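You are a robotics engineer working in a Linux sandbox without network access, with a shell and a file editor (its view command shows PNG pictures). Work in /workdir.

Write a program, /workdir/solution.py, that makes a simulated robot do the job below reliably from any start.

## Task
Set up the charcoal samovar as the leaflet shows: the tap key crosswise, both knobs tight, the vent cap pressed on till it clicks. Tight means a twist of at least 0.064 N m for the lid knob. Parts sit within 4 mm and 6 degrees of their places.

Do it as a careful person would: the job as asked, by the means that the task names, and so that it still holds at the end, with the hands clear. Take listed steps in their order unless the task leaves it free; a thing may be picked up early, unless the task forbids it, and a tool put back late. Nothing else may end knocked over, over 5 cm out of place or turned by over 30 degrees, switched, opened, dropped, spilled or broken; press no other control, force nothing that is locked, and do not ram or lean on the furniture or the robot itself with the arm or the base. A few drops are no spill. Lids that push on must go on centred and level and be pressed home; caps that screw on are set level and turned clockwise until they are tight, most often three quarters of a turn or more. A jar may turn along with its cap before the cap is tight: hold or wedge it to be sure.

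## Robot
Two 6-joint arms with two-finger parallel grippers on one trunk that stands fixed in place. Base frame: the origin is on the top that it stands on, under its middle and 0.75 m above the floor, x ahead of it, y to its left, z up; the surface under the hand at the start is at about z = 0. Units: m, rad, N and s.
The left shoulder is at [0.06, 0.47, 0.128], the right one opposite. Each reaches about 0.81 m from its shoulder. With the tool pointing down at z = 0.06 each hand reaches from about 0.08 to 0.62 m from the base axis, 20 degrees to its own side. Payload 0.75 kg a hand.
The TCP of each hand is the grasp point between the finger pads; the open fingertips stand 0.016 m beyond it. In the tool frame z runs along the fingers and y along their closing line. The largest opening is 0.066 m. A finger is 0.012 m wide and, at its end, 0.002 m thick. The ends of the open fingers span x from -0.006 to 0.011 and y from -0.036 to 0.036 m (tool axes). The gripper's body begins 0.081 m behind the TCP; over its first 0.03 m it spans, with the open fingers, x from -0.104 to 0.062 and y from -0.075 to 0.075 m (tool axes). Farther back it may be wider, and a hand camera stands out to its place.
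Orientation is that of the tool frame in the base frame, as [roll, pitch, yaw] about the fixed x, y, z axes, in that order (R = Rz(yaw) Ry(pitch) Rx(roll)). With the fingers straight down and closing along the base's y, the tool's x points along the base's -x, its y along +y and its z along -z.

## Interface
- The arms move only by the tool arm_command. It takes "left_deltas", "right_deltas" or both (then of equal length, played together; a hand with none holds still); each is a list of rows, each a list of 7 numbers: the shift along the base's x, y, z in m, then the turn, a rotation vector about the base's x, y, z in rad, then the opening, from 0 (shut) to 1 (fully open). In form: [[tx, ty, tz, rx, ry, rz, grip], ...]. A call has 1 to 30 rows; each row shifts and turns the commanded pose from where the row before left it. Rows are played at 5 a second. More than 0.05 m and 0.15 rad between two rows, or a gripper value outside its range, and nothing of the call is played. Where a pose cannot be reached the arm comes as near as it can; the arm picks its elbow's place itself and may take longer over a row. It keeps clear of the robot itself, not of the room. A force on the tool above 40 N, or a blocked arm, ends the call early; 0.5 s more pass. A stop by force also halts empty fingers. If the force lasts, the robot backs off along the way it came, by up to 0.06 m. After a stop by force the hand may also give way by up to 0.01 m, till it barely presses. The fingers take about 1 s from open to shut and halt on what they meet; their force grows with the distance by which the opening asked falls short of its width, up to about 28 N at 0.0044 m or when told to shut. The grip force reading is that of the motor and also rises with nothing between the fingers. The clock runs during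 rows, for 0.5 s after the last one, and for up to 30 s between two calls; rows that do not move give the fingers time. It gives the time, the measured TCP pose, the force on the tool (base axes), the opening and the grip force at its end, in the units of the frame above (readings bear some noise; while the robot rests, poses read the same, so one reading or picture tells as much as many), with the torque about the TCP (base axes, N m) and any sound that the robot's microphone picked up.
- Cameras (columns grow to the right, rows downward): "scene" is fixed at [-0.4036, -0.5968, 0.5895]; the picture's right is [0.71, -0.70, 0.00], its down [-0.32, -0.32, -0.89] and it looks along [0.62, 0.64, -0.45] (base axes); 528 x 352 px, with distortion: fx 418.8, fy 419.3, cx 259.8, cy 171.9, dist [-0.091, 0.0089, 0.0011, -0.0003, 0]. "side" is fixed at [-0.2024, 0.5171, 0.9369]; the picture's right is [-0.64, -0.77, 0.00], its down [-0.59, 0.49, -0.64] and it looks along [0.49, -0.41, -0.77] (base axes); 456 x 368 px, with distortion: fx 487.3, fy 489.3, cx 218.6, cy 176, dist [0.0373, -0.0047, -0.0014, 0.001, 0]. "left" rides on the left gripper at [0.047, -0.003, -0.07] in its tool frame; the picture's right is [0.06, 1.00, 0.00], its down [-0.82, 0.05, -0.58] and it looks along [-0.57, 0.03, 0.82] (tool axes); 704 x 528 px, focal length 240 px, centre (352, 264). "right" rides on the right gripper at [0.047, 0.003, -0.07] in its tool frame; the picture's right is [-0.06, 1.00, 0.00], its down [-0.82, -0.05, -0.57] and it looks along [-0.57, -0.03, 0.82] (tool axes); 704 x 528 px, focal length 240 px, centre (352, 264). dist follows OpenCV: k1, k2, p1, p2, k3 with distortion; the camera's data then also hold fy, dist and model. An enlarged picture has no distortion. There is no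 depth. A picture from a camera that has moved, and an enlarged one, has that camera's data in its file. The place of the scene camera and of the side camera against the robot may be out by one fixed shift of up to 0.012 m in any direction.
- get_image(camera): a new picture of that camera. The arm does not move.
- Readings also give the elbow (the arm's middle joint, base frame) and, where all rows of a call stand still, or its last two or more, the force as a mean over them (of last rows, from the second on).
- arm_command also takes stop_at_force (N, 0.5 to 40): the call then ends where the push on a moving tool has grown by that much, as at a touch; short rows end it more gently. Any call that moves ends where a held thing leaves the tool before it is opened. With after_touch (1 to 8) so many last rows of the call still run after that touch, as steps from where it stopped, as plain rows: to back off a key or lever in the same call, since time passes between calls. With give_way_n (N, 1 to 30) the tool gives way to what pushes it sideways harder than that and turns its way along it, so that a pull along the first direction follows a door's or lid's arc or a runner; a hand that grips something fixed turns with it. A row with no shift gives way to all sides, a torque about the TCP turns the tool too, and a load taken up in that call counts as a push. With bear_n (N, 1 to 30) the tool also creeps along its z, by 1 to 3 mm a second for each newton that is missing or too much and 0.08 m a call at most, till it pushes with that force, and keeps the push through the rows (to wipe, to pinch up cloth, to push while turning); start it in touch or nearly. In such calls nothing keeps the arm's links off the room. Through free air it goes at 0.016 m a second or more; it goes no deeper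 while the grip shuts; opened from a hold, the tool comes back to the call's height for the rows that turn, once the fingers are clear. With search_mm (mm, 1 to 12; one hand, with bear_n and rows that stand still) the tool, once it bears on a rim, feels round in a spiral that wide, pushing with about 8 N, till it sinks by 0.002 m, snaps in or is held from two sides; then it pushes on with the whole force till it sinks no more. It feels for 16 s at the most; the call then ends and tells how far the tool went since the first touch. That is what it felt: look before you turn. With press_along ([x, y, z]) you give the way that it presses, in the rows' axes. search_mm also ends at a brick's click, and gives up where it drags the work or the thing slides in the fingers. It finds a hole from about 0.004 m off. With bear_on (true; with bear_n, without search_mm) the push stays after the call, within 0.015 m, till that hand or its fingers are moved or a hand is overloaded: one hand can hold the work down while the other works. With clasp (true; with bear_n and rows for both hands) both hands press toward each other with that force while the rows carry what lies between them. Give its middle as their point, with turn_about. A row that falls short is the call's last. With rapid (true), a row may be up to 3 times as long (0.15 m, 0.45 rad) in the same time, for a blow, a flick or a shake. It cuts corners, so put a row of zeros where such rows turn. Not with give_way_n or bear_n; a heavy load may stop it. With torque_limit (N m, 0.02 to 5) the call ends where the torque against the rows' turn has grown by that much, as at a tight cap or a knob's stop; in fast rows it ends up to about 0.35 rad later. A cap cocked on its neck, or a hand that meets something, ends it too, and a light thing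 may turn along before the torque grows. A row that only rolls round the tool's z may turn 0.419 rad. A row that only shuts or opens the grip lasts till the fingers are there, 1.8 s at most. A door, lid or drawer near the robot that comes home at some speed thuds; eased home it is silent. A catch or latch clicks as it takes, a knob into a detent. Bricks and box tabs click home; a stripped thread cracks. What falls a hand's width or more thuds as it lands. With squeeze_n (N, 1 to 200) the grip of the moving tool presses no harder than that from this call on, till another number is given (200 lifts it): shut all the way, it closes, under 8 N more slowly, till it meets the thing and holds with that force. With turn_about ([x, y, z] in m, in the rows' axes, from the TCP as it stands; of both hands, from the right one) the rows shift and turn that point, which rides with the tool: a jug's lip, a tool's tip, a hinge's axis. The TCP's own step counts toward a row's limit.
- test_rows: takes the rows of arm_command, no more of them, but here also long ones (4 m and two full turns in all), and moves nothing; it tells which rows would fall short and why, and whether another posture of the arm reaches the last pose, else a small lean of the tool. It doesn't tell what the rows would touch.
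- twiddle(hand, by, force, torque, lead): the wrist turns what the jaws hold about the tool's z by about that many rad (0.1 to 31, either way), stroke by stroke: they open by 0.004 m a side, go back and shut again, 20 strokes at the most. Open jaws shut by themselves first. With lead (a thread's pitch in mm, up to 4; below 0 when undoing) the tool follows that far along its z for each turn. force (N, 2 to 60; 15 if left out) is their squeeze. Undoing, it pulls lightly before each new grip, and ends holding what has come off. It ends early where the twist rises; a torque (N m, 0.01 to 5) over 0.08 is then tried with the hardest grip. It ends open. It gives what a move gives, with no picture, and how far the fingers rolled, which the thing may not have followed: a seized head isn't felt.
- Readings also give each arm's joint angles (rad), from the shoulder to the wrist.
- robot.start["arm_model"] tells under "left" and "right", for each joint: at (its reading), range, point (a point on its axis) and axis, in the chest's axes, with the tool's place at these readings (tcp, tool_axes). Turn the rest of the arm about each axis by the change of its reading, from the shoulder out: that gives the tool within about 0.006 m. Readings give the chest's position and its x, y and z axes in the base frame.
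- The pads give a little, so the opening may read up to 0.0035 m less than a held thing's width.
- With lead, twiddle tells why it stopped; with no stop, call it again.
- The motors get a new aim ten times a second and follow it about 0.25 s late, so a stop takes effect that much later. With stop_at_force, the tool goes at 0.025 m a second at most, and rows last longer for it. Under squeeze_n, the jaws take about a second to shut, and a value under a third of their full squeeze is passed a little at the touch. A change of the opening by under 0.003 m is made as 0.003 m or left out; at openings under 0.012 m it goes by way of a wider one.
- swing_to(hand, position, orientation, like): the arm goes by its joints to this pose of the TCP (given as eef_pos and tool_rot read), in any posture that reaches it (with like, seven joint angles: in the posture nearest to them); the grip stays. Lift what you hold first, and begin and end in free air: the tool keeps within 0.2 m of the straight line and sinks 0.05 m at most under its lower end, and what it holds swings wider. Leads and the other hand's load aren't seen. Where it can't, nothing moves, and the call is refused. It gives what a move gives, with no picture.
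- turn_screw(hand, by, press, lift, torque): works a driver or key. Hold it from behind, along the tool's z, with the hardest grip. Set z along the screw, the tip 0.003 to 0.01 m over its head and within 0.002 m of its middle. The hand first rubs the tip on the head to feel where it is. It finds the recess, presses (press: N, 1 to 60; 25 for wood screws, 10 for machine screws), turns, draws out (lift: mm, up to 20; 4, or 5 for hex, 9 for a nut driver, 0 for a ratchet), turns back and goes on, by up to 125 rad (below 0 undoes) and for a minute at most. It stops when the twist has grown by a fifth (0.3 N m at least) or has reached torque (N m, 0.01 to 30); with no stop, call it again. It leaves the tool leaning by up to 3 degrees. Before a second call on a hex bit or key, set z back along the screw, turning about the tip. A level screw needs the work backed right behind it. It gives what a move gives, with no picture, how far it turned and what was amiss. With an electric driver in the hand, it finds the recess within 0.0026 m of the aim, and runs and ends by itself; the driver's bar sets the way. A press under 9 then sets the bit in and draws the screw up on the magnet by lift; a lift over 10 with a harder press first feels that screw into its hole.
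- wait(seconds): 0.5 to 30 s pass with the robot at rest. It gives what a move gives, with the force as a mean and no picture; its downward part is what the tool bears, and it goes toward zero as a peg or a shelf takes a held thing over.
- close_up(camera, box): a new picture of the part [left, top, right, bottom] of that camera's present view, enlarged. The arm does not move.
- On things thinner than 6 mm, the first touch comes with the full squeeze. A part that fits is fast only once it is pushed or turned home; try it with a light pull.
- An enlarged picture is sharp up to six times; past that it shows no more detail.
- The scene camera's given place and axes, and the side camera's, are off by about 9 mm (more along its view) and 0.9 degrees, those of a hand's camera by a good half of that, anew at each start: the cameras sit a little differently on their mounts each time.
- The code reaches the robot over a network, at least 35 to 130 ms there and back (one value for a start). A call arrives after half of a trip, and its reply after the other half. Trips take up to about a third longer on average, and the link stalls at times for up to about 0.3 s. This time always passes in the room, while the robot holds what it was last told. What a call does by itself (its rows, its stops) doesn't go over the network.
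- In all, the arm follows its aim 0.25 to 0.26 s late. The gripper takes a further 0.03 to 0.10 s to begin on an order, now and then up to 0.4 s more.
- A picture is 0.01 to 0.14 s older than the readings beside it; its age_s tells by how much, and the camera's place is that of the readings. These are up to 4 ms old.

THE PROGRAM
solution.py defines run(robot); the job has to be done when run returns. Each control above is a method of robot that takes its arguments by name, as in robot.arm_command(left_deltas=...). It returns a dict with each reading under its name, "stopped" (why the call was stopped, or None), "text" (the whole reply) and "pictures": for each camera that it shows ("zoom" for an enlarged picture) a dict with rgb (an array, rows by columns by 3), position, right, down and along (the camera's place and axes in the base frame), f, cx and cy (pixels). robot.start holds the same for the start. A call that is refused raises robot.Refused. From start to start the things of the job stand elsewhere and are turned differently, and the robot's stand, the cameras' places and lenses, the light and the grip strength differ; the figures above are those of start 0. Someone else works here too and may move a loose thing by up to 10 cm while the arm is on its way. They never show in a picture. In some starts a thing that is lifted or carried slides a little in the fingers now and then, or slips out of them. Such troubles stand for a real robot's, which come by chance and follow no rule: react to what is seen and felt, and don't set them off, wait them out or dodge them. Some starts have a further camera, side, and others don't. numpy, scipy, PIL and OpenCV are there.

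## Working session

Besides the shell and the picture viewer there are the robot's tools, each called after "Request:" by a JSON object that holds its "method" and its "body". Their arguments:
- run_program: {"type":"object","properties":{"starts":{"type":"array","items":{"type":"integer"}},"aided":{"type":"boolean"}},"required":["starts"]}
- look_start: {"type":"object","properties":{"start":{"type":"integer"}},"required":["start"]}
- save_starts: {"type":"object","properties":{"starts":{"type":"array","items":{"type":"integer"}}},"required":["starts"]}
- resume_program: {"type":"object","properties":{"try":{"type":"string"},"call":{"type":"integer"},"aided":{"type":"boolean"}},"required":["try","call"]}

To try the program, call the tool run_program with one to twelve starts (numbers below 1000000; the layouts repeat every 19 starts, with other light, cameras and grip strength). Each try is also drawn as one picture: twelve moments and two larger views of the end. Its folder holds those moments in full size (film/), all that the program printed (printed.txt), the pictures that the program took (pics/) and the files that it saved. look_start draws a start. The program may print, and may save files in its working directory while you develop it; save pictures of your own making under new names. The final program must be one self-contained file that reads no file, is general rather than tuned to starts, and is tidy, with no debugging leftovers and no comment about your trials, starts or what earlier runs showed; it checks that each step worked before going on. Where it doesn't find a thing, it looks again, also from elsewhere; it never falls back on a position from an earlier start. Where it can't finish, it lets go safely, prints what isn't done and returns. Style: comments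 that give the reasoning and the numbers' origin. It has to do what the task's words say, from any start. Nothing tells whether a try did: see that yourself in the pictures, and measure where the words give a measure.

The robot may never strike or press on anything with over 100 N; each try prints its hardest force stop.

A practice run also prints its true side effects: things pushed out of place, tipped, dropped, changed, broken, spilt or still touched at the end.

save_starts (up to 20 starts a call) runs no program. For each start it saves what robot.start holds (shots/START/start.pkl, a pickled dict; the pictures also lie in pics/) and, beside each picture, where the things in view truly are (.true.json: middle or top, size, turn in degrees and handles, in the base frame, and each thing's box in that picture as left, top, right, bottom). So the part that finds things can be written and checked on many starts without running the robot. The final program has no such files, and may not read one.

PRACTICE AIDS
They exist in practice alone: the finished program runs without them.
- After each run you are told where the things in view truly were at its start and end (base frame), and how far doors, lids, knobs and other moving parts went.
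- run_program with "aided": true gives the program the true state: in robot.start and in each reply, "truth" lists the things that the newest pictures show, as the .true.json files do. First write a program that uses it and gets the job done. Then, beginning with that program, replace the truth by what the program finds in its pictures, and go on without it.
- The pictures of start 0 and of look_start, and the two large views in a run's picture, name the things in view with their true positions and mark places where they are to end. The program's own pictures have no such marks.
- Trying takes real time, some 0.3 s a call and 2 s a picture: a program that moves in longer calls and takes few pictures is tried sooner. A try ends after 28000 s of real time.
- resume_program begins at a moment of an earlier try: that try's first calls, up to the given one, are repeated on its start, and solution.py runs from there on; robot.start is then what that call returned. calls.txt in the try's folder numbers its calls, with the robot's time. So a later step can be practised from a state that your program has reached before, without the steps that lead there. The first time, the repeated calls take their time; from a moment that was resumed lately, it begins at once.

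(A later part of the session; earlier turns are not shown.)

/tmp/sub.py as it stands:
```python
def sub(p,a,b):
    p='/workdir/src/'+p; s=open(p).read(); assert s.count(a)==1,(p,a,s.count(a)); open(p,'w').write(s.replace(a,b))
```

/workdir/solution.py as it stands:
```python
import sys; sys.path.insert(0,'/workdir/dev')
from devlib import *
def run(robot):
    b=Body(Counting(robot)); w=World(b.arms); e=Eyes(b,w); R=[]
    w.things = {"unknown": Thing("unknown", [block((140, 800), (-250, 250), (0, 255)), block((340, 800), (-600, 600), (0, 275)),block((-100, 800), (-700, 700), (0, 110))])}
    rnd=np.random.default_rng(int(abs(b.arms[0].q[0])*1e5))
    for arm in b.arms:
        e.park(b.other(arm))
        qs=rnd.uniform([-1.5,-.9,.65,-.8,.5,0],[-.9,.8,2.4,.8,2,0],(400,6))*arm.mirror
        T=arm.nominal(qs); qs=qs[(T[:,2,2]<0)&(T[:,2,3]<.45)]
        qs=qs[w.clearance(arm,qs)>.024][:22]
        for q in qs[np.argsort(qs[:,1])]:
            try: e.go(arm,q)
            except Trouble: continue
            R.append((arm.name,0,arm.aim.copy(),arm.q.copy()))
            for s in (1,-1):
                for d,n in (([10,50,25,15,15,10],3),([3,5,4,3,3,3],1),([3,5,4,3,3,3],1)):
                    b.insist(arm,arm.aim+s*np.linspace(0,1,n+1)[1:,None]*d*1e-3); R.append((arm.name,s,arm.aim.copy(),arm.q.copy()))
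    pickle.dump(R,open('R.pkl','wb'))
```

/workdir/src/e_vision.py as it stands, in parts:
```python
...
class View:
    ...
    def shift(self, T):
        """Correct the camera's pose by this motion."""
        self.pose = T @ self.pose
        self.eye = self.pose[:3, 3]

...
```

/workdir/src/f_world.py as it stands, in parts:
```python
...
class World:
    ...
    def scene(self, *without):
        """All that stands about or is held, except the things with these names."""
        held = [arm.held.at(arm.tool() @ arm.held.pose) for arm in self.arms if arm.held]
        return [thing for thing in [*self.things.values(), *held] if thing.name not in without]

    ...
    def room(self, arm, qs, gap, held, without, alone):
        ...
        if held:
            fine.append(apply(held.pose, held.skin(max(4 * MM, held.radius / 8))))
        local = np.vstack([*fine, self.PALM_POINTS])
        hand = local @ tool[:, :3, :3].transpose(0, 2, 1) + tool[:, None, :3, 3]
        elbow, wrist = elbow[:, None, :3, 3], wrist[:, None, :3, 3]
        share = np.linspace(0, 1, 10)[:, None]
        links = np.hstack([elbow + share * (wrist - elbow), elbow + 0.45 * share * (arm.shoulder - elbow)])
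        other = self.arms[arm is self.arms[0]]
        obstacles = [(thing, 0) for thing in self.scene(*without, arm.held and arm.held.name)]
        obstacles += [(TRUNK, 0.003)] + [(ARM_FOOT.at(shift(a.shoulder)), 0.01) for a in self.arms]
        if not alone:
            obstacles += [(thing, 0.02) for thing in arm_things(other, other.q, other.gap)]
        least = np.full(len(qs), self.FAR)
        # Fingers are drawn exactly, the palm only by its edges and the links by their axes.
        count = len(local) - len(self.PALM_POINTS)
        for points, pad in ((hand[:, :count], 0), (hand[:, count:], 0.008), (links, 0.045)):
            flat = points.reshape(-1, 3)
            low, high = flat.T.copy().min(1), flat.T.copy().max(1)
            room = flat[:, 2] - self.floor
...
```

```bash
cd /workdir; python3 - <<'E'
import sys; sys.path.insert(0,'/tmp')
from sub import sub
sub('f_world.py','''        obstacles = [(thing, 0) for thing in self.scene(*without, arm.held and arm.held.name)]
        obstacles += [(TRUNK, 0.003)] + [(ARM_FOOT.at(shift(a.shoulder)), 0.01) for a in self.arms]
''','''        obstacles = [(thing, 0) for thing in [*self.scene(*without, arm.held and arm.held.name), TRUNK]]
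        obstacles += [(ARM_FOOT.at(shift(a.shoulder)), 0.01) for a in self.arms]
''')
E
python3 /tmp/t5.py | tail -4; cat src/e_vision.py
```

```text
right -2.0 0.032100000000000004 z [-49.  34. -80.] y [-80. -54.  26.] floor -0.0 {'samovar': (52.2, 14), 'board': (14.5, 37), 'second knob': (4.0, 60), 'trunk': (-2.0, 38)}
right -2.0 0.032100000000000004 z [-52.  40. -75.] y [-80. -54.  26.] floor -0.3 {'samovar': (54.2, 18), 'board': (12.1, 29), 'second knob': (4.0, 60), 'trunk': (-2.0, 46)}
right False 9.325133481252655 0.032100000000000004 (np.float64(0.040100000000000004), np.float64(0.048100000000000004)) [ 167. -176.   14.] 74.69298019491005 34.85860514640808
right True 3.863185572664726 0.025 (np.float64(0.055), np.float64(0.033)) [313.  75. 201.] 1.5949807968210074e-05 41.49999713897705


# ---------------------------------------------------------------- pictures

class View:
    """A picture from a hand's camera, with the joint angles that it was taken at."""

    def __init__(self, arm, other, picture):
        self.arm, self.rgb = arm, picture["rgb"]
        self.focal, self.centre = picture["f"], np.array([picture["cx"], picture["cy"]]) - 0.5
        stated = np.eye(4)
        stated[:3] = np.transpose([picture[key] for key in ("right", "down", "along", "position")])
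        self.q = arm.refined(arm.q, stated, Arm.CAMERA[arm.name])
        self.postures = [(arm, self.q, arm.gap), (other, other.q, other.gap)]
        self.smooth = cv2.GaussianBlur(self.rgb, (0, 0), 0.8)
        self.place()

    def place(self):
        self.pose = self.arm.tool(self.q) @ self.arm.mount()
        self.eye = self.pose[:3, 3]
        self.arms = [thing for posture in self.postures for thing in arm_things(*posture)]

    def shift(self, T):
        """Correct the camera's pose by this motion."""
        self.pose = T @ self.pose
        self.eye = self.pose[:3, 3]

    def project(self, points):
        """Pixels, and pixels to a metre there."""
        local = (points - self.eye) @ self.pose[:3, :3]
        scale = self.focal / np.maximum(local[..., 2], 1e-3)
        return self.centre + local[..., :2] * scale[..., None], scale

    def shows(self, pixels, border=3):
        return ((pixels > border) & (pixels < np.array(self.rgb.shape[1::-1]) - 1 - border)).all(-1)

    def sees(self, points, things):
        """Which points are in the picture and not behind a thing or an arm?"""
        seen = self.shows(self.project(points)[0])
        for thing, margin in [(t, -0.3 * MM) for t in things] + [(t, 1.5 * MM) for t in self.arms]:
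            if seen.any():
                seen[seen] = ~thing.hides(points[seen], self.eye, margin)
        return seen

    def tint(self, colour):
        """How well each pixel has this colour, 0 to 1. Ratios of channels don't change with shade."""
        red, green, blue = np.moveaxis(np.log(self.smooth + np.float32(8)) - self.arm.cast, 2, 0)
        if colour == BRASS:  # green over blue is 0.5 to 1 on brass, 0.3 on the board
            margin = np.minimum(green - blue - 0.42, 0.75 - red + green)
        elif colour == RED:  # red over green is 1 and more on the teapot, 0.4 on the board
            margin = np.minimum(red - green - 0.62, 0.3 - green + blue)
        else:
            margin = np.minimum(0.19 - np.hypot(red - green, green - blue), 0.5 * (np.log(115) - green))
        return np.clip(0.5 + margin / 0.16, 0, 1).astype(np.float32)

    def cover(self, things):
        """A picture that is 0 where these things or the arms are, and 1 elsewhere."""
        free = np.ones(self.rgb.shape[:2], np.uint8)
        for thing in [*things, *self.arms]:
            for piece in [piece for solid in thing.solids for piece in solid.pieces()]:
                pixels, scale = self.project(apply(thing.pose, piece))
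                ahead = scale < self.focal / 0.004
                if ahead.sum() > 2:
                    cv2.fillConvexPoly(free, cv2.convexHull(pixels[ahead].clip(-2e4, 2e4).astype(np.int32)), 0)
        return cv2.erode(free, np.ones((3, 3)), iterations=int(self.focal / 120)).astype(np.float32)


def wide_pixels(camera, points):
    """Where points lie in the whole picture of a hand camera with this pose (or these poses)."""
    local = (points - camera[..., None, :3, 3]) @ camera[..., :3, :3]
    return [352, 264] + 240 * local[..., :2] / np.maximum(local[..., 2:], 1e-3)


def in_sight(points, camera, things):
    """Which of the points would a hand camera with this pose see past these things?"""
    seen = (abs(wide_pixels(camera, points) - [352, 264]) < [340, 250]).all(1)
    for thing in things:
        if seen.any():
            seen[seen] = ~thing.hides(points[seen], camera[:3, 3], 0)
    return seen


def sample(image, pixels):
    """The image's values at an array of pixels (rows, columns, 2)."""
    return cv2.remap(image, pixels.astype(np.float32), None, cv2.INTER_LINEAR, borderMode=cv2.BORDER_REPLICATE)


def matches(views):
    """Rays to the same feature from two views: both views' numbers and both rays, as arrays."""
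    sift, features = cv2.SIFT_create(1200, contrastThreshold=0.03), []
    for view in views:
        keys, codes = sift.detectAndCompute(cv2.cvtColor(view.rgb, cv2.COLOR_RGB2GRAY), None)
        pixels = cv2.KeyPoint_convert(keys) - 0.25  # SIFT's doubled first octave shifts them by this
        features.append((np.c_[(pixels - view.centre) / view.focal, np.ones(len(keys))],
                         np.sqrt(codes / codes.sum(1, keepdims=True))))
    found = []
    for i, j in itertools.combinations(range(len(views)), 2):
        likeness = features[i][1] @ features[j][1].T
        each, best = np.arange(len(likeness)), likeness.argmax(1)
        first = likeness[each, best]
        good = first >= likeness.max(0)[best]
        likeness[each, best] = 0
        good &= 1 - first < 0.6 * (1 - likeness.max(1))  # Lowe's ratio test, squared
        a, b = features[i][0][good], features[j][0][best[good]]
        stays = np.linalg.norm(a - b, axis=1) < 0.015  # the hand's own fingers
        found.append(np.c_[np.tile([i, j], (len(a), 1)), a, b][~stays])
    found = np.vstack(found)
    return found[:, 0].astype(int), found[:, 1].astype(int), found[:, 2:5], found[:, 5:]


def calibrate(arms, views):
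    """Find the joints' zeros and the cameras' mounts at which matched rays meet.

    The motors' readings are off by degrees, but by the same in every posture. Returns the
    points where the rays met.
    """
    i, j, a, b = matches(views)
    owner, q = np.array([arms.index(v.arm) for v in views]), np.array([v.q for v in views])
    # How far each error is expected to go, from the data sheet. It settles what rays can't show.
    expected = np.tile([1.5 * DEG, 0.5 * DEG, 0.5 * DEG] + [4 * DEG] * 3 + [5 * MM] * 3 + [0.4 * DEG] * 3
                       + [1 * MM] * 3 + [0.2 * DEG] * 2, 2)

    def rays(errors):
        poses = np.zeros((len(views), 4, 4))
        for k, (arm, own) in enumerate(zip(arms, errors.reshape(2, -1))):
            poses[owner == k] = arm.tool(q[owner == k], own) @ arm.mount(own)
        R, eye = poses[:, :3, :3], poses[:, :3, 3]
        u, v = np.einsum("nij,nj->ni", R[i], a), np.einsum("nij,nj->ni", R[j], b)
        across = np.cross(eye[i] - eye[j], v), np.cross(eye[i] - eye[j], u)
        slope = [np.einsum("nij,ni->nj", R[k][:, :, :2], c) for k, c in zip((i, j), across)]
        miss = views[0].focal * (u * across[0]).sum(1) / np.linalg.norm(np.hstack(slope), axis=1)
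        return miss, eye[i], unit(u), eye[j], unit(v)

    errors = np.concatenate([arm.errors for arm in arms])
    for scale in (20, 10, 5, 3, 2, 1, 1, 0.6, 0.6, 0.4, 0.4, 0.4, 0.4):
        miss = rays(errors)[0]
        J = np.transpose([rays(errors + step)[0] - miss for step in np.eye(len(errors)) * 1e-6]) / 1e-6
        # Neighbouring matches share their errors, so each counts as a tenth of a measurement.
        weight = 0.1 / (scale ** 2 + miss ** 2) * (abs(miss) < 5 * scale)
        errors = errors - np.linalg.solve(J.T * weight @ J + np.diag(expected ** -2.0),
                                          J.T @ (weight * miss) + errors / expected ** 2)
    for arm, own in zip(arms, errors.reshape(2, -1)):
        arm.errors = own
        # The fingers, low in every picture, are grey: they tell the camera's colour cast.
        grey = np.log(np.median([v.smooth[400:460, 150:200] for v in views if v.arm is arm], (0, 1, 2)) + 8)
        arm.cast = grey - grey.mean()
    for view in views:
        view.place()
    miss, p, u, r, v = rays(errors)
    normal = np.cross(u, v)
    square = (normal ** 2).sum(1) + 1e-12
    reach = (np.cross(r - p, v) * normal).sum(1) / square
    good = (abs(miss) < 0.7) & (square > np.sin(8 * DEG) ** 2) & (reach > 0)
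    return (p + reach[:, None] * u)[good]


# ---------------------------------------------------------------- fitting a shape to its edges

FIXED = 1e-5  # as a doubt: this stays as it is
SURE = 0.48  # a part's mean agreement is 0.55 to 0.85 where it is, and under 0.4 on anything else


def clearest(thing, views, others, count):
    """Those views that show the thing largest and most whole."""
    points = apply(thing.pose, thing.skin(thing.radius / 2))
    return sorted(views, key=lambda v: -v.sees(points, others).mean() * v.project(thing.middle)[1])[:count]


def outline(thing, view, others, spacing, solids=None):
    """Points and directions of those edges of the thing that the view should show."""
    eye = apply(inv(thing.pose), view.eye)
    points, ways = map(np.vstack, zip(*[solid.edges(eye, spacing) for solid in solids or thing.solids]))
    points, ways = apply(thing.pose, points), ways @ thing.pose[:3, :3].T
    seen = view.sees(points, [thing, *others])
    return points[seen], ways[seen]


def edge_clues(thing, view, others, reach, solids=None):
    """Search across each edge of the thing that the view should show for edges in the picture.

    Returns, for each point on an edge, how a shift and turn of the thing moves it across the
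    edge, and the offsets (both in metres at the thing) and strengths of the picture's edges.
    """
    points, ways = outline(thing, view, others, np.clip(thing.radius / 22, 1 * MM, 4 * MM), solids)
    if not len(points):
        return np.zeros((0, 6)), np.zeros((0, 4)), np.zeros((0, 4)), 1.0
    across = unit(np.cross(points - view.eye, ways))
    pixels = view.project(points)[0]
    along = unit(view.project(points + 1e-4 * ways)[0] - pixels)
    normal = along[:, ::-1] * [1, -1]
    scale = ((view.project(points + 1e-4 * across)[0] - pixels) * normal).sum(1) / 1e-4
    half = int(np.clip(reach * np.median(abs(scale)), 3, 40)) + 2
    steps = np.arange(-half, half + 1.0)
    line = pixels[:, None] + steps[:, None] * normal[:, None]
    colour = sum(sample(view.smooth, line + k * along[:, None]).astype(np.float32) for k in (-1.5, 0, 1.5)) / 3
    contrast = np.linalg.norm(colour[:, 2:] - colour[:, :-2], axis=2) / (colour[:, 1:-1].mean(2) + 40)
    left, middle, right = contrast[:, :-2], contrast[:, 1:-1], contrast[:, 2:]
    peak = (middle > left) & (middle >= right) & view.shows(line[:, 2:-2], 0)
    offset = steps[2:-2] + 0.5 * (left - right) / np.minimum(left - 2 * middle + right, -1e-6)
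    # The grain gives contrasts of up to 0.03; from 0.2 on an edge is as sure as it gets.
    strength = np.where(peak, np.clip((middle - 0.03) / 0.17, 0, 1) ** 0.5, 0)
    best = np.argsort(-strength * np.exp(-(steps[2:-2] / half) ** 2), 1)[:, :4]
    return (np.c_[across, np.cross(points - thing.middle, across)],
            np.take_along_axis(offset, best, 1) / scale[:, None], np.take_along_axis(strength, best, 1),
            1 / np.median(abs(scale)))


def agreement(thing, views, others, solids=None, blur=0.4 * MM):
    """For each point on the thing's edges, 0 to 1: do the pictures have an edge there?"""
    result = [np.zeros(3)]  # a thing that is hardly seen is not confirmed
    for view in views:
        _, offset, strength, pixel = edge_clues(thing, view, others, 2 * blur, solids)
        result.append((strength * np.exp(-0.5 * (offset / max(blur, 0.7 * pixel)) ** 2)).max(1))
    return np.concatenate(result)


def fit(thing, views, others=(), reaches=(4, 2, 1), solids=None, doubt=(10 * MM, 15 * DEG, 15 * DEG)):
    """The thing, moved so that its edges lie on the pictures'.

    reaches: how far to search, round by round (mm). doubt: how unsure its place, tilt and yaw are.
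    """
    first = thing
    prior = np.repeat(doubt, (3, 2, 1)) ** -2.0
    for reach in np.array(reaches) * MM:
        clues = [edge_clues(thing, view, others, reach, solids) for view in views]
        J, offset, strength = (np.vstack([clue[k] for clue in clues]) for k in range(3))
        pixel = np.concatenate([np.full(len(clue[0]), clue[3]) for clue in clues])
        gone = between(first.pose @ shift(first.centre), thing.pose @ shift(thing.centre))
        step = np.zeros(6)
        for share in (0.6, 0.5, 0.4, 0.35, 0.3, 0.25, 0.25, 0.25):
            blur = np.maximum(share * reach, 0.6 * pixel)
            miss = offset - (J @ step)[:, None]
            belief = strength * np.exp(-0.5 * (miss / blur[:, None]) ** 2)
            belief /= (belief.sum(1, keepdims=True) + 0.2) * blur[:, None] ** 2 * 10
            step += np.linalg.solve(J.T * belief.sum(1) @ J + np.diag(prior),
                                    J.T @ (belief * miss).sum(1) - prior * (gone + step))
        thing = thing.at(moved(thing.pose @ shift(thing.centre), step) @ shift(-thing.centre))
    return thing


def spun(thing, views, others):
    """The thing, turned about its axis to where its handles, studs and the like are seen."""
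    def merit(twin, blur):
        return (agreement(twin, views, others, twin.solids[1:], blur) - 0.3).sum()

    best = max([thing.at(thing.pose @ T) for T in about(2, np.arange(0, 360, 4) * DEG)],
               key=lambda twin: merit(twin, 1.5 * MM))
    # Pairs of studs and handles look the same half a turn on; only a close fit tells which it is.
    return max([fit(best.at(best.pose @ about(2, angle)), views, others, (3, 2, 1.5, 1)) for angle in (0, np.pi)],
               key=lambda twin: merit(twin, 0.5 * MM))


def edge_maps(view, zoom):
    """The picture, shrunk, as eight maps: is there an edge near here that runs this way?"""
    small = cv2.resize(view.rgb, None, fx=zoom, fy=zoom, interpolation=cv2.INTER_AREA).astype(np.float32)
    small = cv2.GaussianBlur(small, (0, 0), 0.5)
    x, y = (cv2.Sobel(small, -1, *order) / 4 / (small.mean(2, keepdims=True) + 40) for order in ((1, 0), (0, 1)))
    square = (x * x + y * y).sum(2) + 1e-9
    strength = np.clip((np.sqrt(square) - 0.06) / 0.2, 0, 1)
    maps = [strength * (((y * np.cos(angle) - x * np.sin(angle)) ** 2).sum(2) / square) ** 4
            for angle in np.arange(8) * np.pi / 8]
    return np.array([cv2.GaussianBlur(cv2.dilate(m.astype(np.float32), np.ones((3, 3))), (0, 0), 1) for m in maps])


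def search(guesses, views, others, span):
    """Slide each guess by up to span (x, y, z) to where its edges match best; best first."""
    thing = guesses[0]
    cell = np.clip(thing.radius / 30, 0.5 * MM, 2.5 * MM)
    shifts = np.array(list(itertools.product(*[np.arange(-s, s + cell, 1.5 * cell) for s in span])))
    scores = np.zeros((len(guesses), len(shifts)))
    for view in views:
        centre, scale = view.project(thing.middle)
        zoom = min(1, 1 / (scale * cell))
        offsets = np.rint((view.project(thing.middle + shifts)[0] - centre) * zoom).astype(int).clip(-70, 70)
        reach = abs(offsets).max() + 1
        maps = np.pad(edge_maps(view, zoom), [(0, 0), (reach, reach + 1), (reach, reach + 1)])
        windows = np.lib.stride_tricks.sliding_window_view(maps, (2 * reach + 1,) * 2, (1, 2))
        for score, guess in zip(scores, guesses):
            points, ways = outline(guess, view, others, 5 * cell)
            pixels = view.project(points)[0]
            along = view.project(points + 1e-4 * ways)[0] - pixels
            way = np.rint(np.arctan2(along[:, 1], along[:, 0]) * 8 / np.pi).astype(int) % 8
            column, row = ((pixels + 0.5) * zoom).astype(int).T
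            total = windows[way, row, column].sum(0) / (len(way) + 5)
            score += total[offsets[:, 1] + reach, offsets[:, 0] + reach]
    return [guesses[k].at(shift(shifts[scores[k].argmax()]) @ guesses[k].pose) for k in np.argsort(-scores.max(1))]


def ways_to_lie(thing, place, floor):
    """The thing on the floor at this place (x, y), in each way that it may have come to rest."""
    skin, guesses = thing.skin(thing.radius / 6), []
    for tilt in thing.tilts:
        count = 36 if abs(np.sin(tilt)) > 0.5 or not (thing.round or tilt) else 8 if abs(np.sin(tilt)) > 0.1 else 1
        for yaw in np.arange(count) * 2 * np.pi / count:
            T = about(2, yaw) @ about(1, tilt) @ shift(-thing.centre)
            guesses.append(thing.at(shift(*place, floor - apply(T, skin)[:, 2].min()) @ T))
    return guesses


def recognise(guesses, views, others, span, spin=True):
    """The best fit that one of the guesses leads to, and how well the pictures agree with it."""
    best, merit = guesses[0], 0
    for guess in search(guesses, views, others, span)[:5]:
        thing = fit(guess, views, others, [*np.array([2.5, 1.6, 1]) * np.clip(guess.radius / 0.025, 1, 2.5), 1.5, 1])
        score = agreement(thing, views, others).mean()
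        if score > merit:
            best, merit = thing, score
        if merit > 0.7:
            break
    if spin and len(best.solids) > 2:
        best = spun(best, views, others)
    return best, agreement(best, views, others).mean()


# ---------------------------------------------------------------- finding a part by its colour

class Votes:
    """A grid of cells, each with the share of the views in which it has a colour."""

    def __init__(self, views, colour, others, low, high, cell):
        self.low, self.cell = np.array(low), cell
        grid = np.stack(np.meshgrid(*map(np.arange, low, high, [cell] * 3), indexing="ij"), -1)
        flat = grid.astype(np.float32).reshape(len(grid), -1, 3)
        total = 0
        for view in views:
            free = view.cover(others)
            pixels, scale = view.project(flat)
            total = total + (scale < view.focal / 0.02)[..., None] * cv2.remap(
                np.dstack([view.tint(colour) * free, free]), pixels.astype(np.float32), None, cv2.INTER_LINEAR)
        votes, seen = np.moveaxis(total.reshape(*grid.shape[:3], 2), -1, 0)
        # A cell that few views show is neither surely filled nor surely empty.
        doubt = min(0.7, 0.1 * len(views))
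        self.surely = (votes / (seen + doubt)) ** 2
        self.maybe = ((votes + doubt) / (seen + doubt)) ** 2

    def cells(self, points):
        index = np.rint((points - self.low) / self.cell).astype(int).clip(0, np.array(self.surely.shape) - 1)
        return tuple(np.moveaxis(index, -1, 0))

    def peaks(self, radius, count):
        """The middles (x, y) of the strongest patches of about this radius."""
        size = 0.4 * radius / self.cell
        flat = (cv2.GaussianBlur(self.surely.max(2).astype(np.float32), (0, 0), size)
                - 0.5 * cv2.GaussianBlur(self.maybe.max(2).astype(np.float32), (0, 0), 3 * size))
        tops = np.argwhere(flat >= cv2.dilate(flat, np.ones((int(4 * size) | 1,) * 2)))
        return self.low[:2] + self.cell * tops[np.argsort(-flat[tuple(tops.T)])[:count]]

    def guess(self, thing, place, floor):
        """How well the thing, lying at its best near this place, fills the cells, and the thing so."""
        random = np.random.default_rng(0)
        skin = random.permutation(thing.skin(thing.radius / 10))[:150]
        shell = thing.centre + random.uniform(-1, 1, (6000, 3)) * (thing.radius + 4 * self.cell)
        apart = thing.at(np.eye(4)).distance(shell)
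        shell = shell[(apart > 1.5 * self.cell) & (apart < 4 * self.cell)][:150]
        steps = np.arange(-4, 5) * max(0.08 * thing.radius, self.cell)
        shifts = np.array(list(itertools.product(place[0] + steps, place[1] + steps,
                                                 floor + np.array([0, 4, 8]) * MM)))[:, None]
        found = []
        for tilt in thing.tilts:
            for yaw in [0] if thing.round and abs(np.sin(tilt)) < 0.1 else np.arange(0, 360, 30) * DEG:
                T = about(2, yaw) @ about(1, tilt) @ shift(-thing.centre)
                T = shift(0, 0, -apply(T, skin)[:, 2].min()) @ T
                outside = apply(T, shell)
                score = (self.surely[self.cells(apply(T, skin) + shifts)].mean(1)
                         - self.maybe[self.cells(outside[outside[:, 2] > 0] + shifts)].mean(1))
                found.append((score.max(), thing.at(shift(shifts[score.argmax(), 0]) @ T, rough=True)))
        return max(found, key=lambda guess: guess[0])


def leaning_board(points):
    """The leaflet: the steep plane on which most of the points lie, as a slab down to the table."""
    points = points[(abs(points - [0.4, 0, 0.17]) < [0.4, 0.65, 0.14]).all(1)]
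    random, best = np.random.default_rng(0), points[:0]
    for a, b, c in random.choice(points, (300, 3)) if len(points) else []:
        normal = unit(np.cross(b - a, c - a))
        on = points[abs((points - a) @ normal) < 3 * MM]
        if 0.01 < abs(normal[2]) < 0.7 and len(on) > len(best):
            best, facing = on, normal * np.sign(normal[2])
    if len(best) < 40:
        return None
    across = unit(np.cross(UP, facing))
    rise, middle = np.cross(facing, across), best.mean(0)
    ends = np.percentile((best - middle) @ across, [1, 99]) + [-0.03, 0.03]  # its margins are blank
    top = np.percentile(best[:, 2], 99) + 0.025
    face = np.array([middle + end * across + (z - middle[2]) / rise[2] * rise for end in ends for z in (0, top)])
    return Thing("leaflet", [Hull(np.vstack([face, face * [1, 1, 0] - 0.07 * facing * [1, 1, 0]]) / MM)])
```

```bash
cd /workdir; printf "import sys; sys.path.insert(0,'/workdir/dev')\nfrom devlib import *\n" > solution.py; cat solution.py; cp -r src /tmp/src_bak4
```

```text
import sys; sys.path.insert(0,'/workdir/dev')
from devlib import *
```

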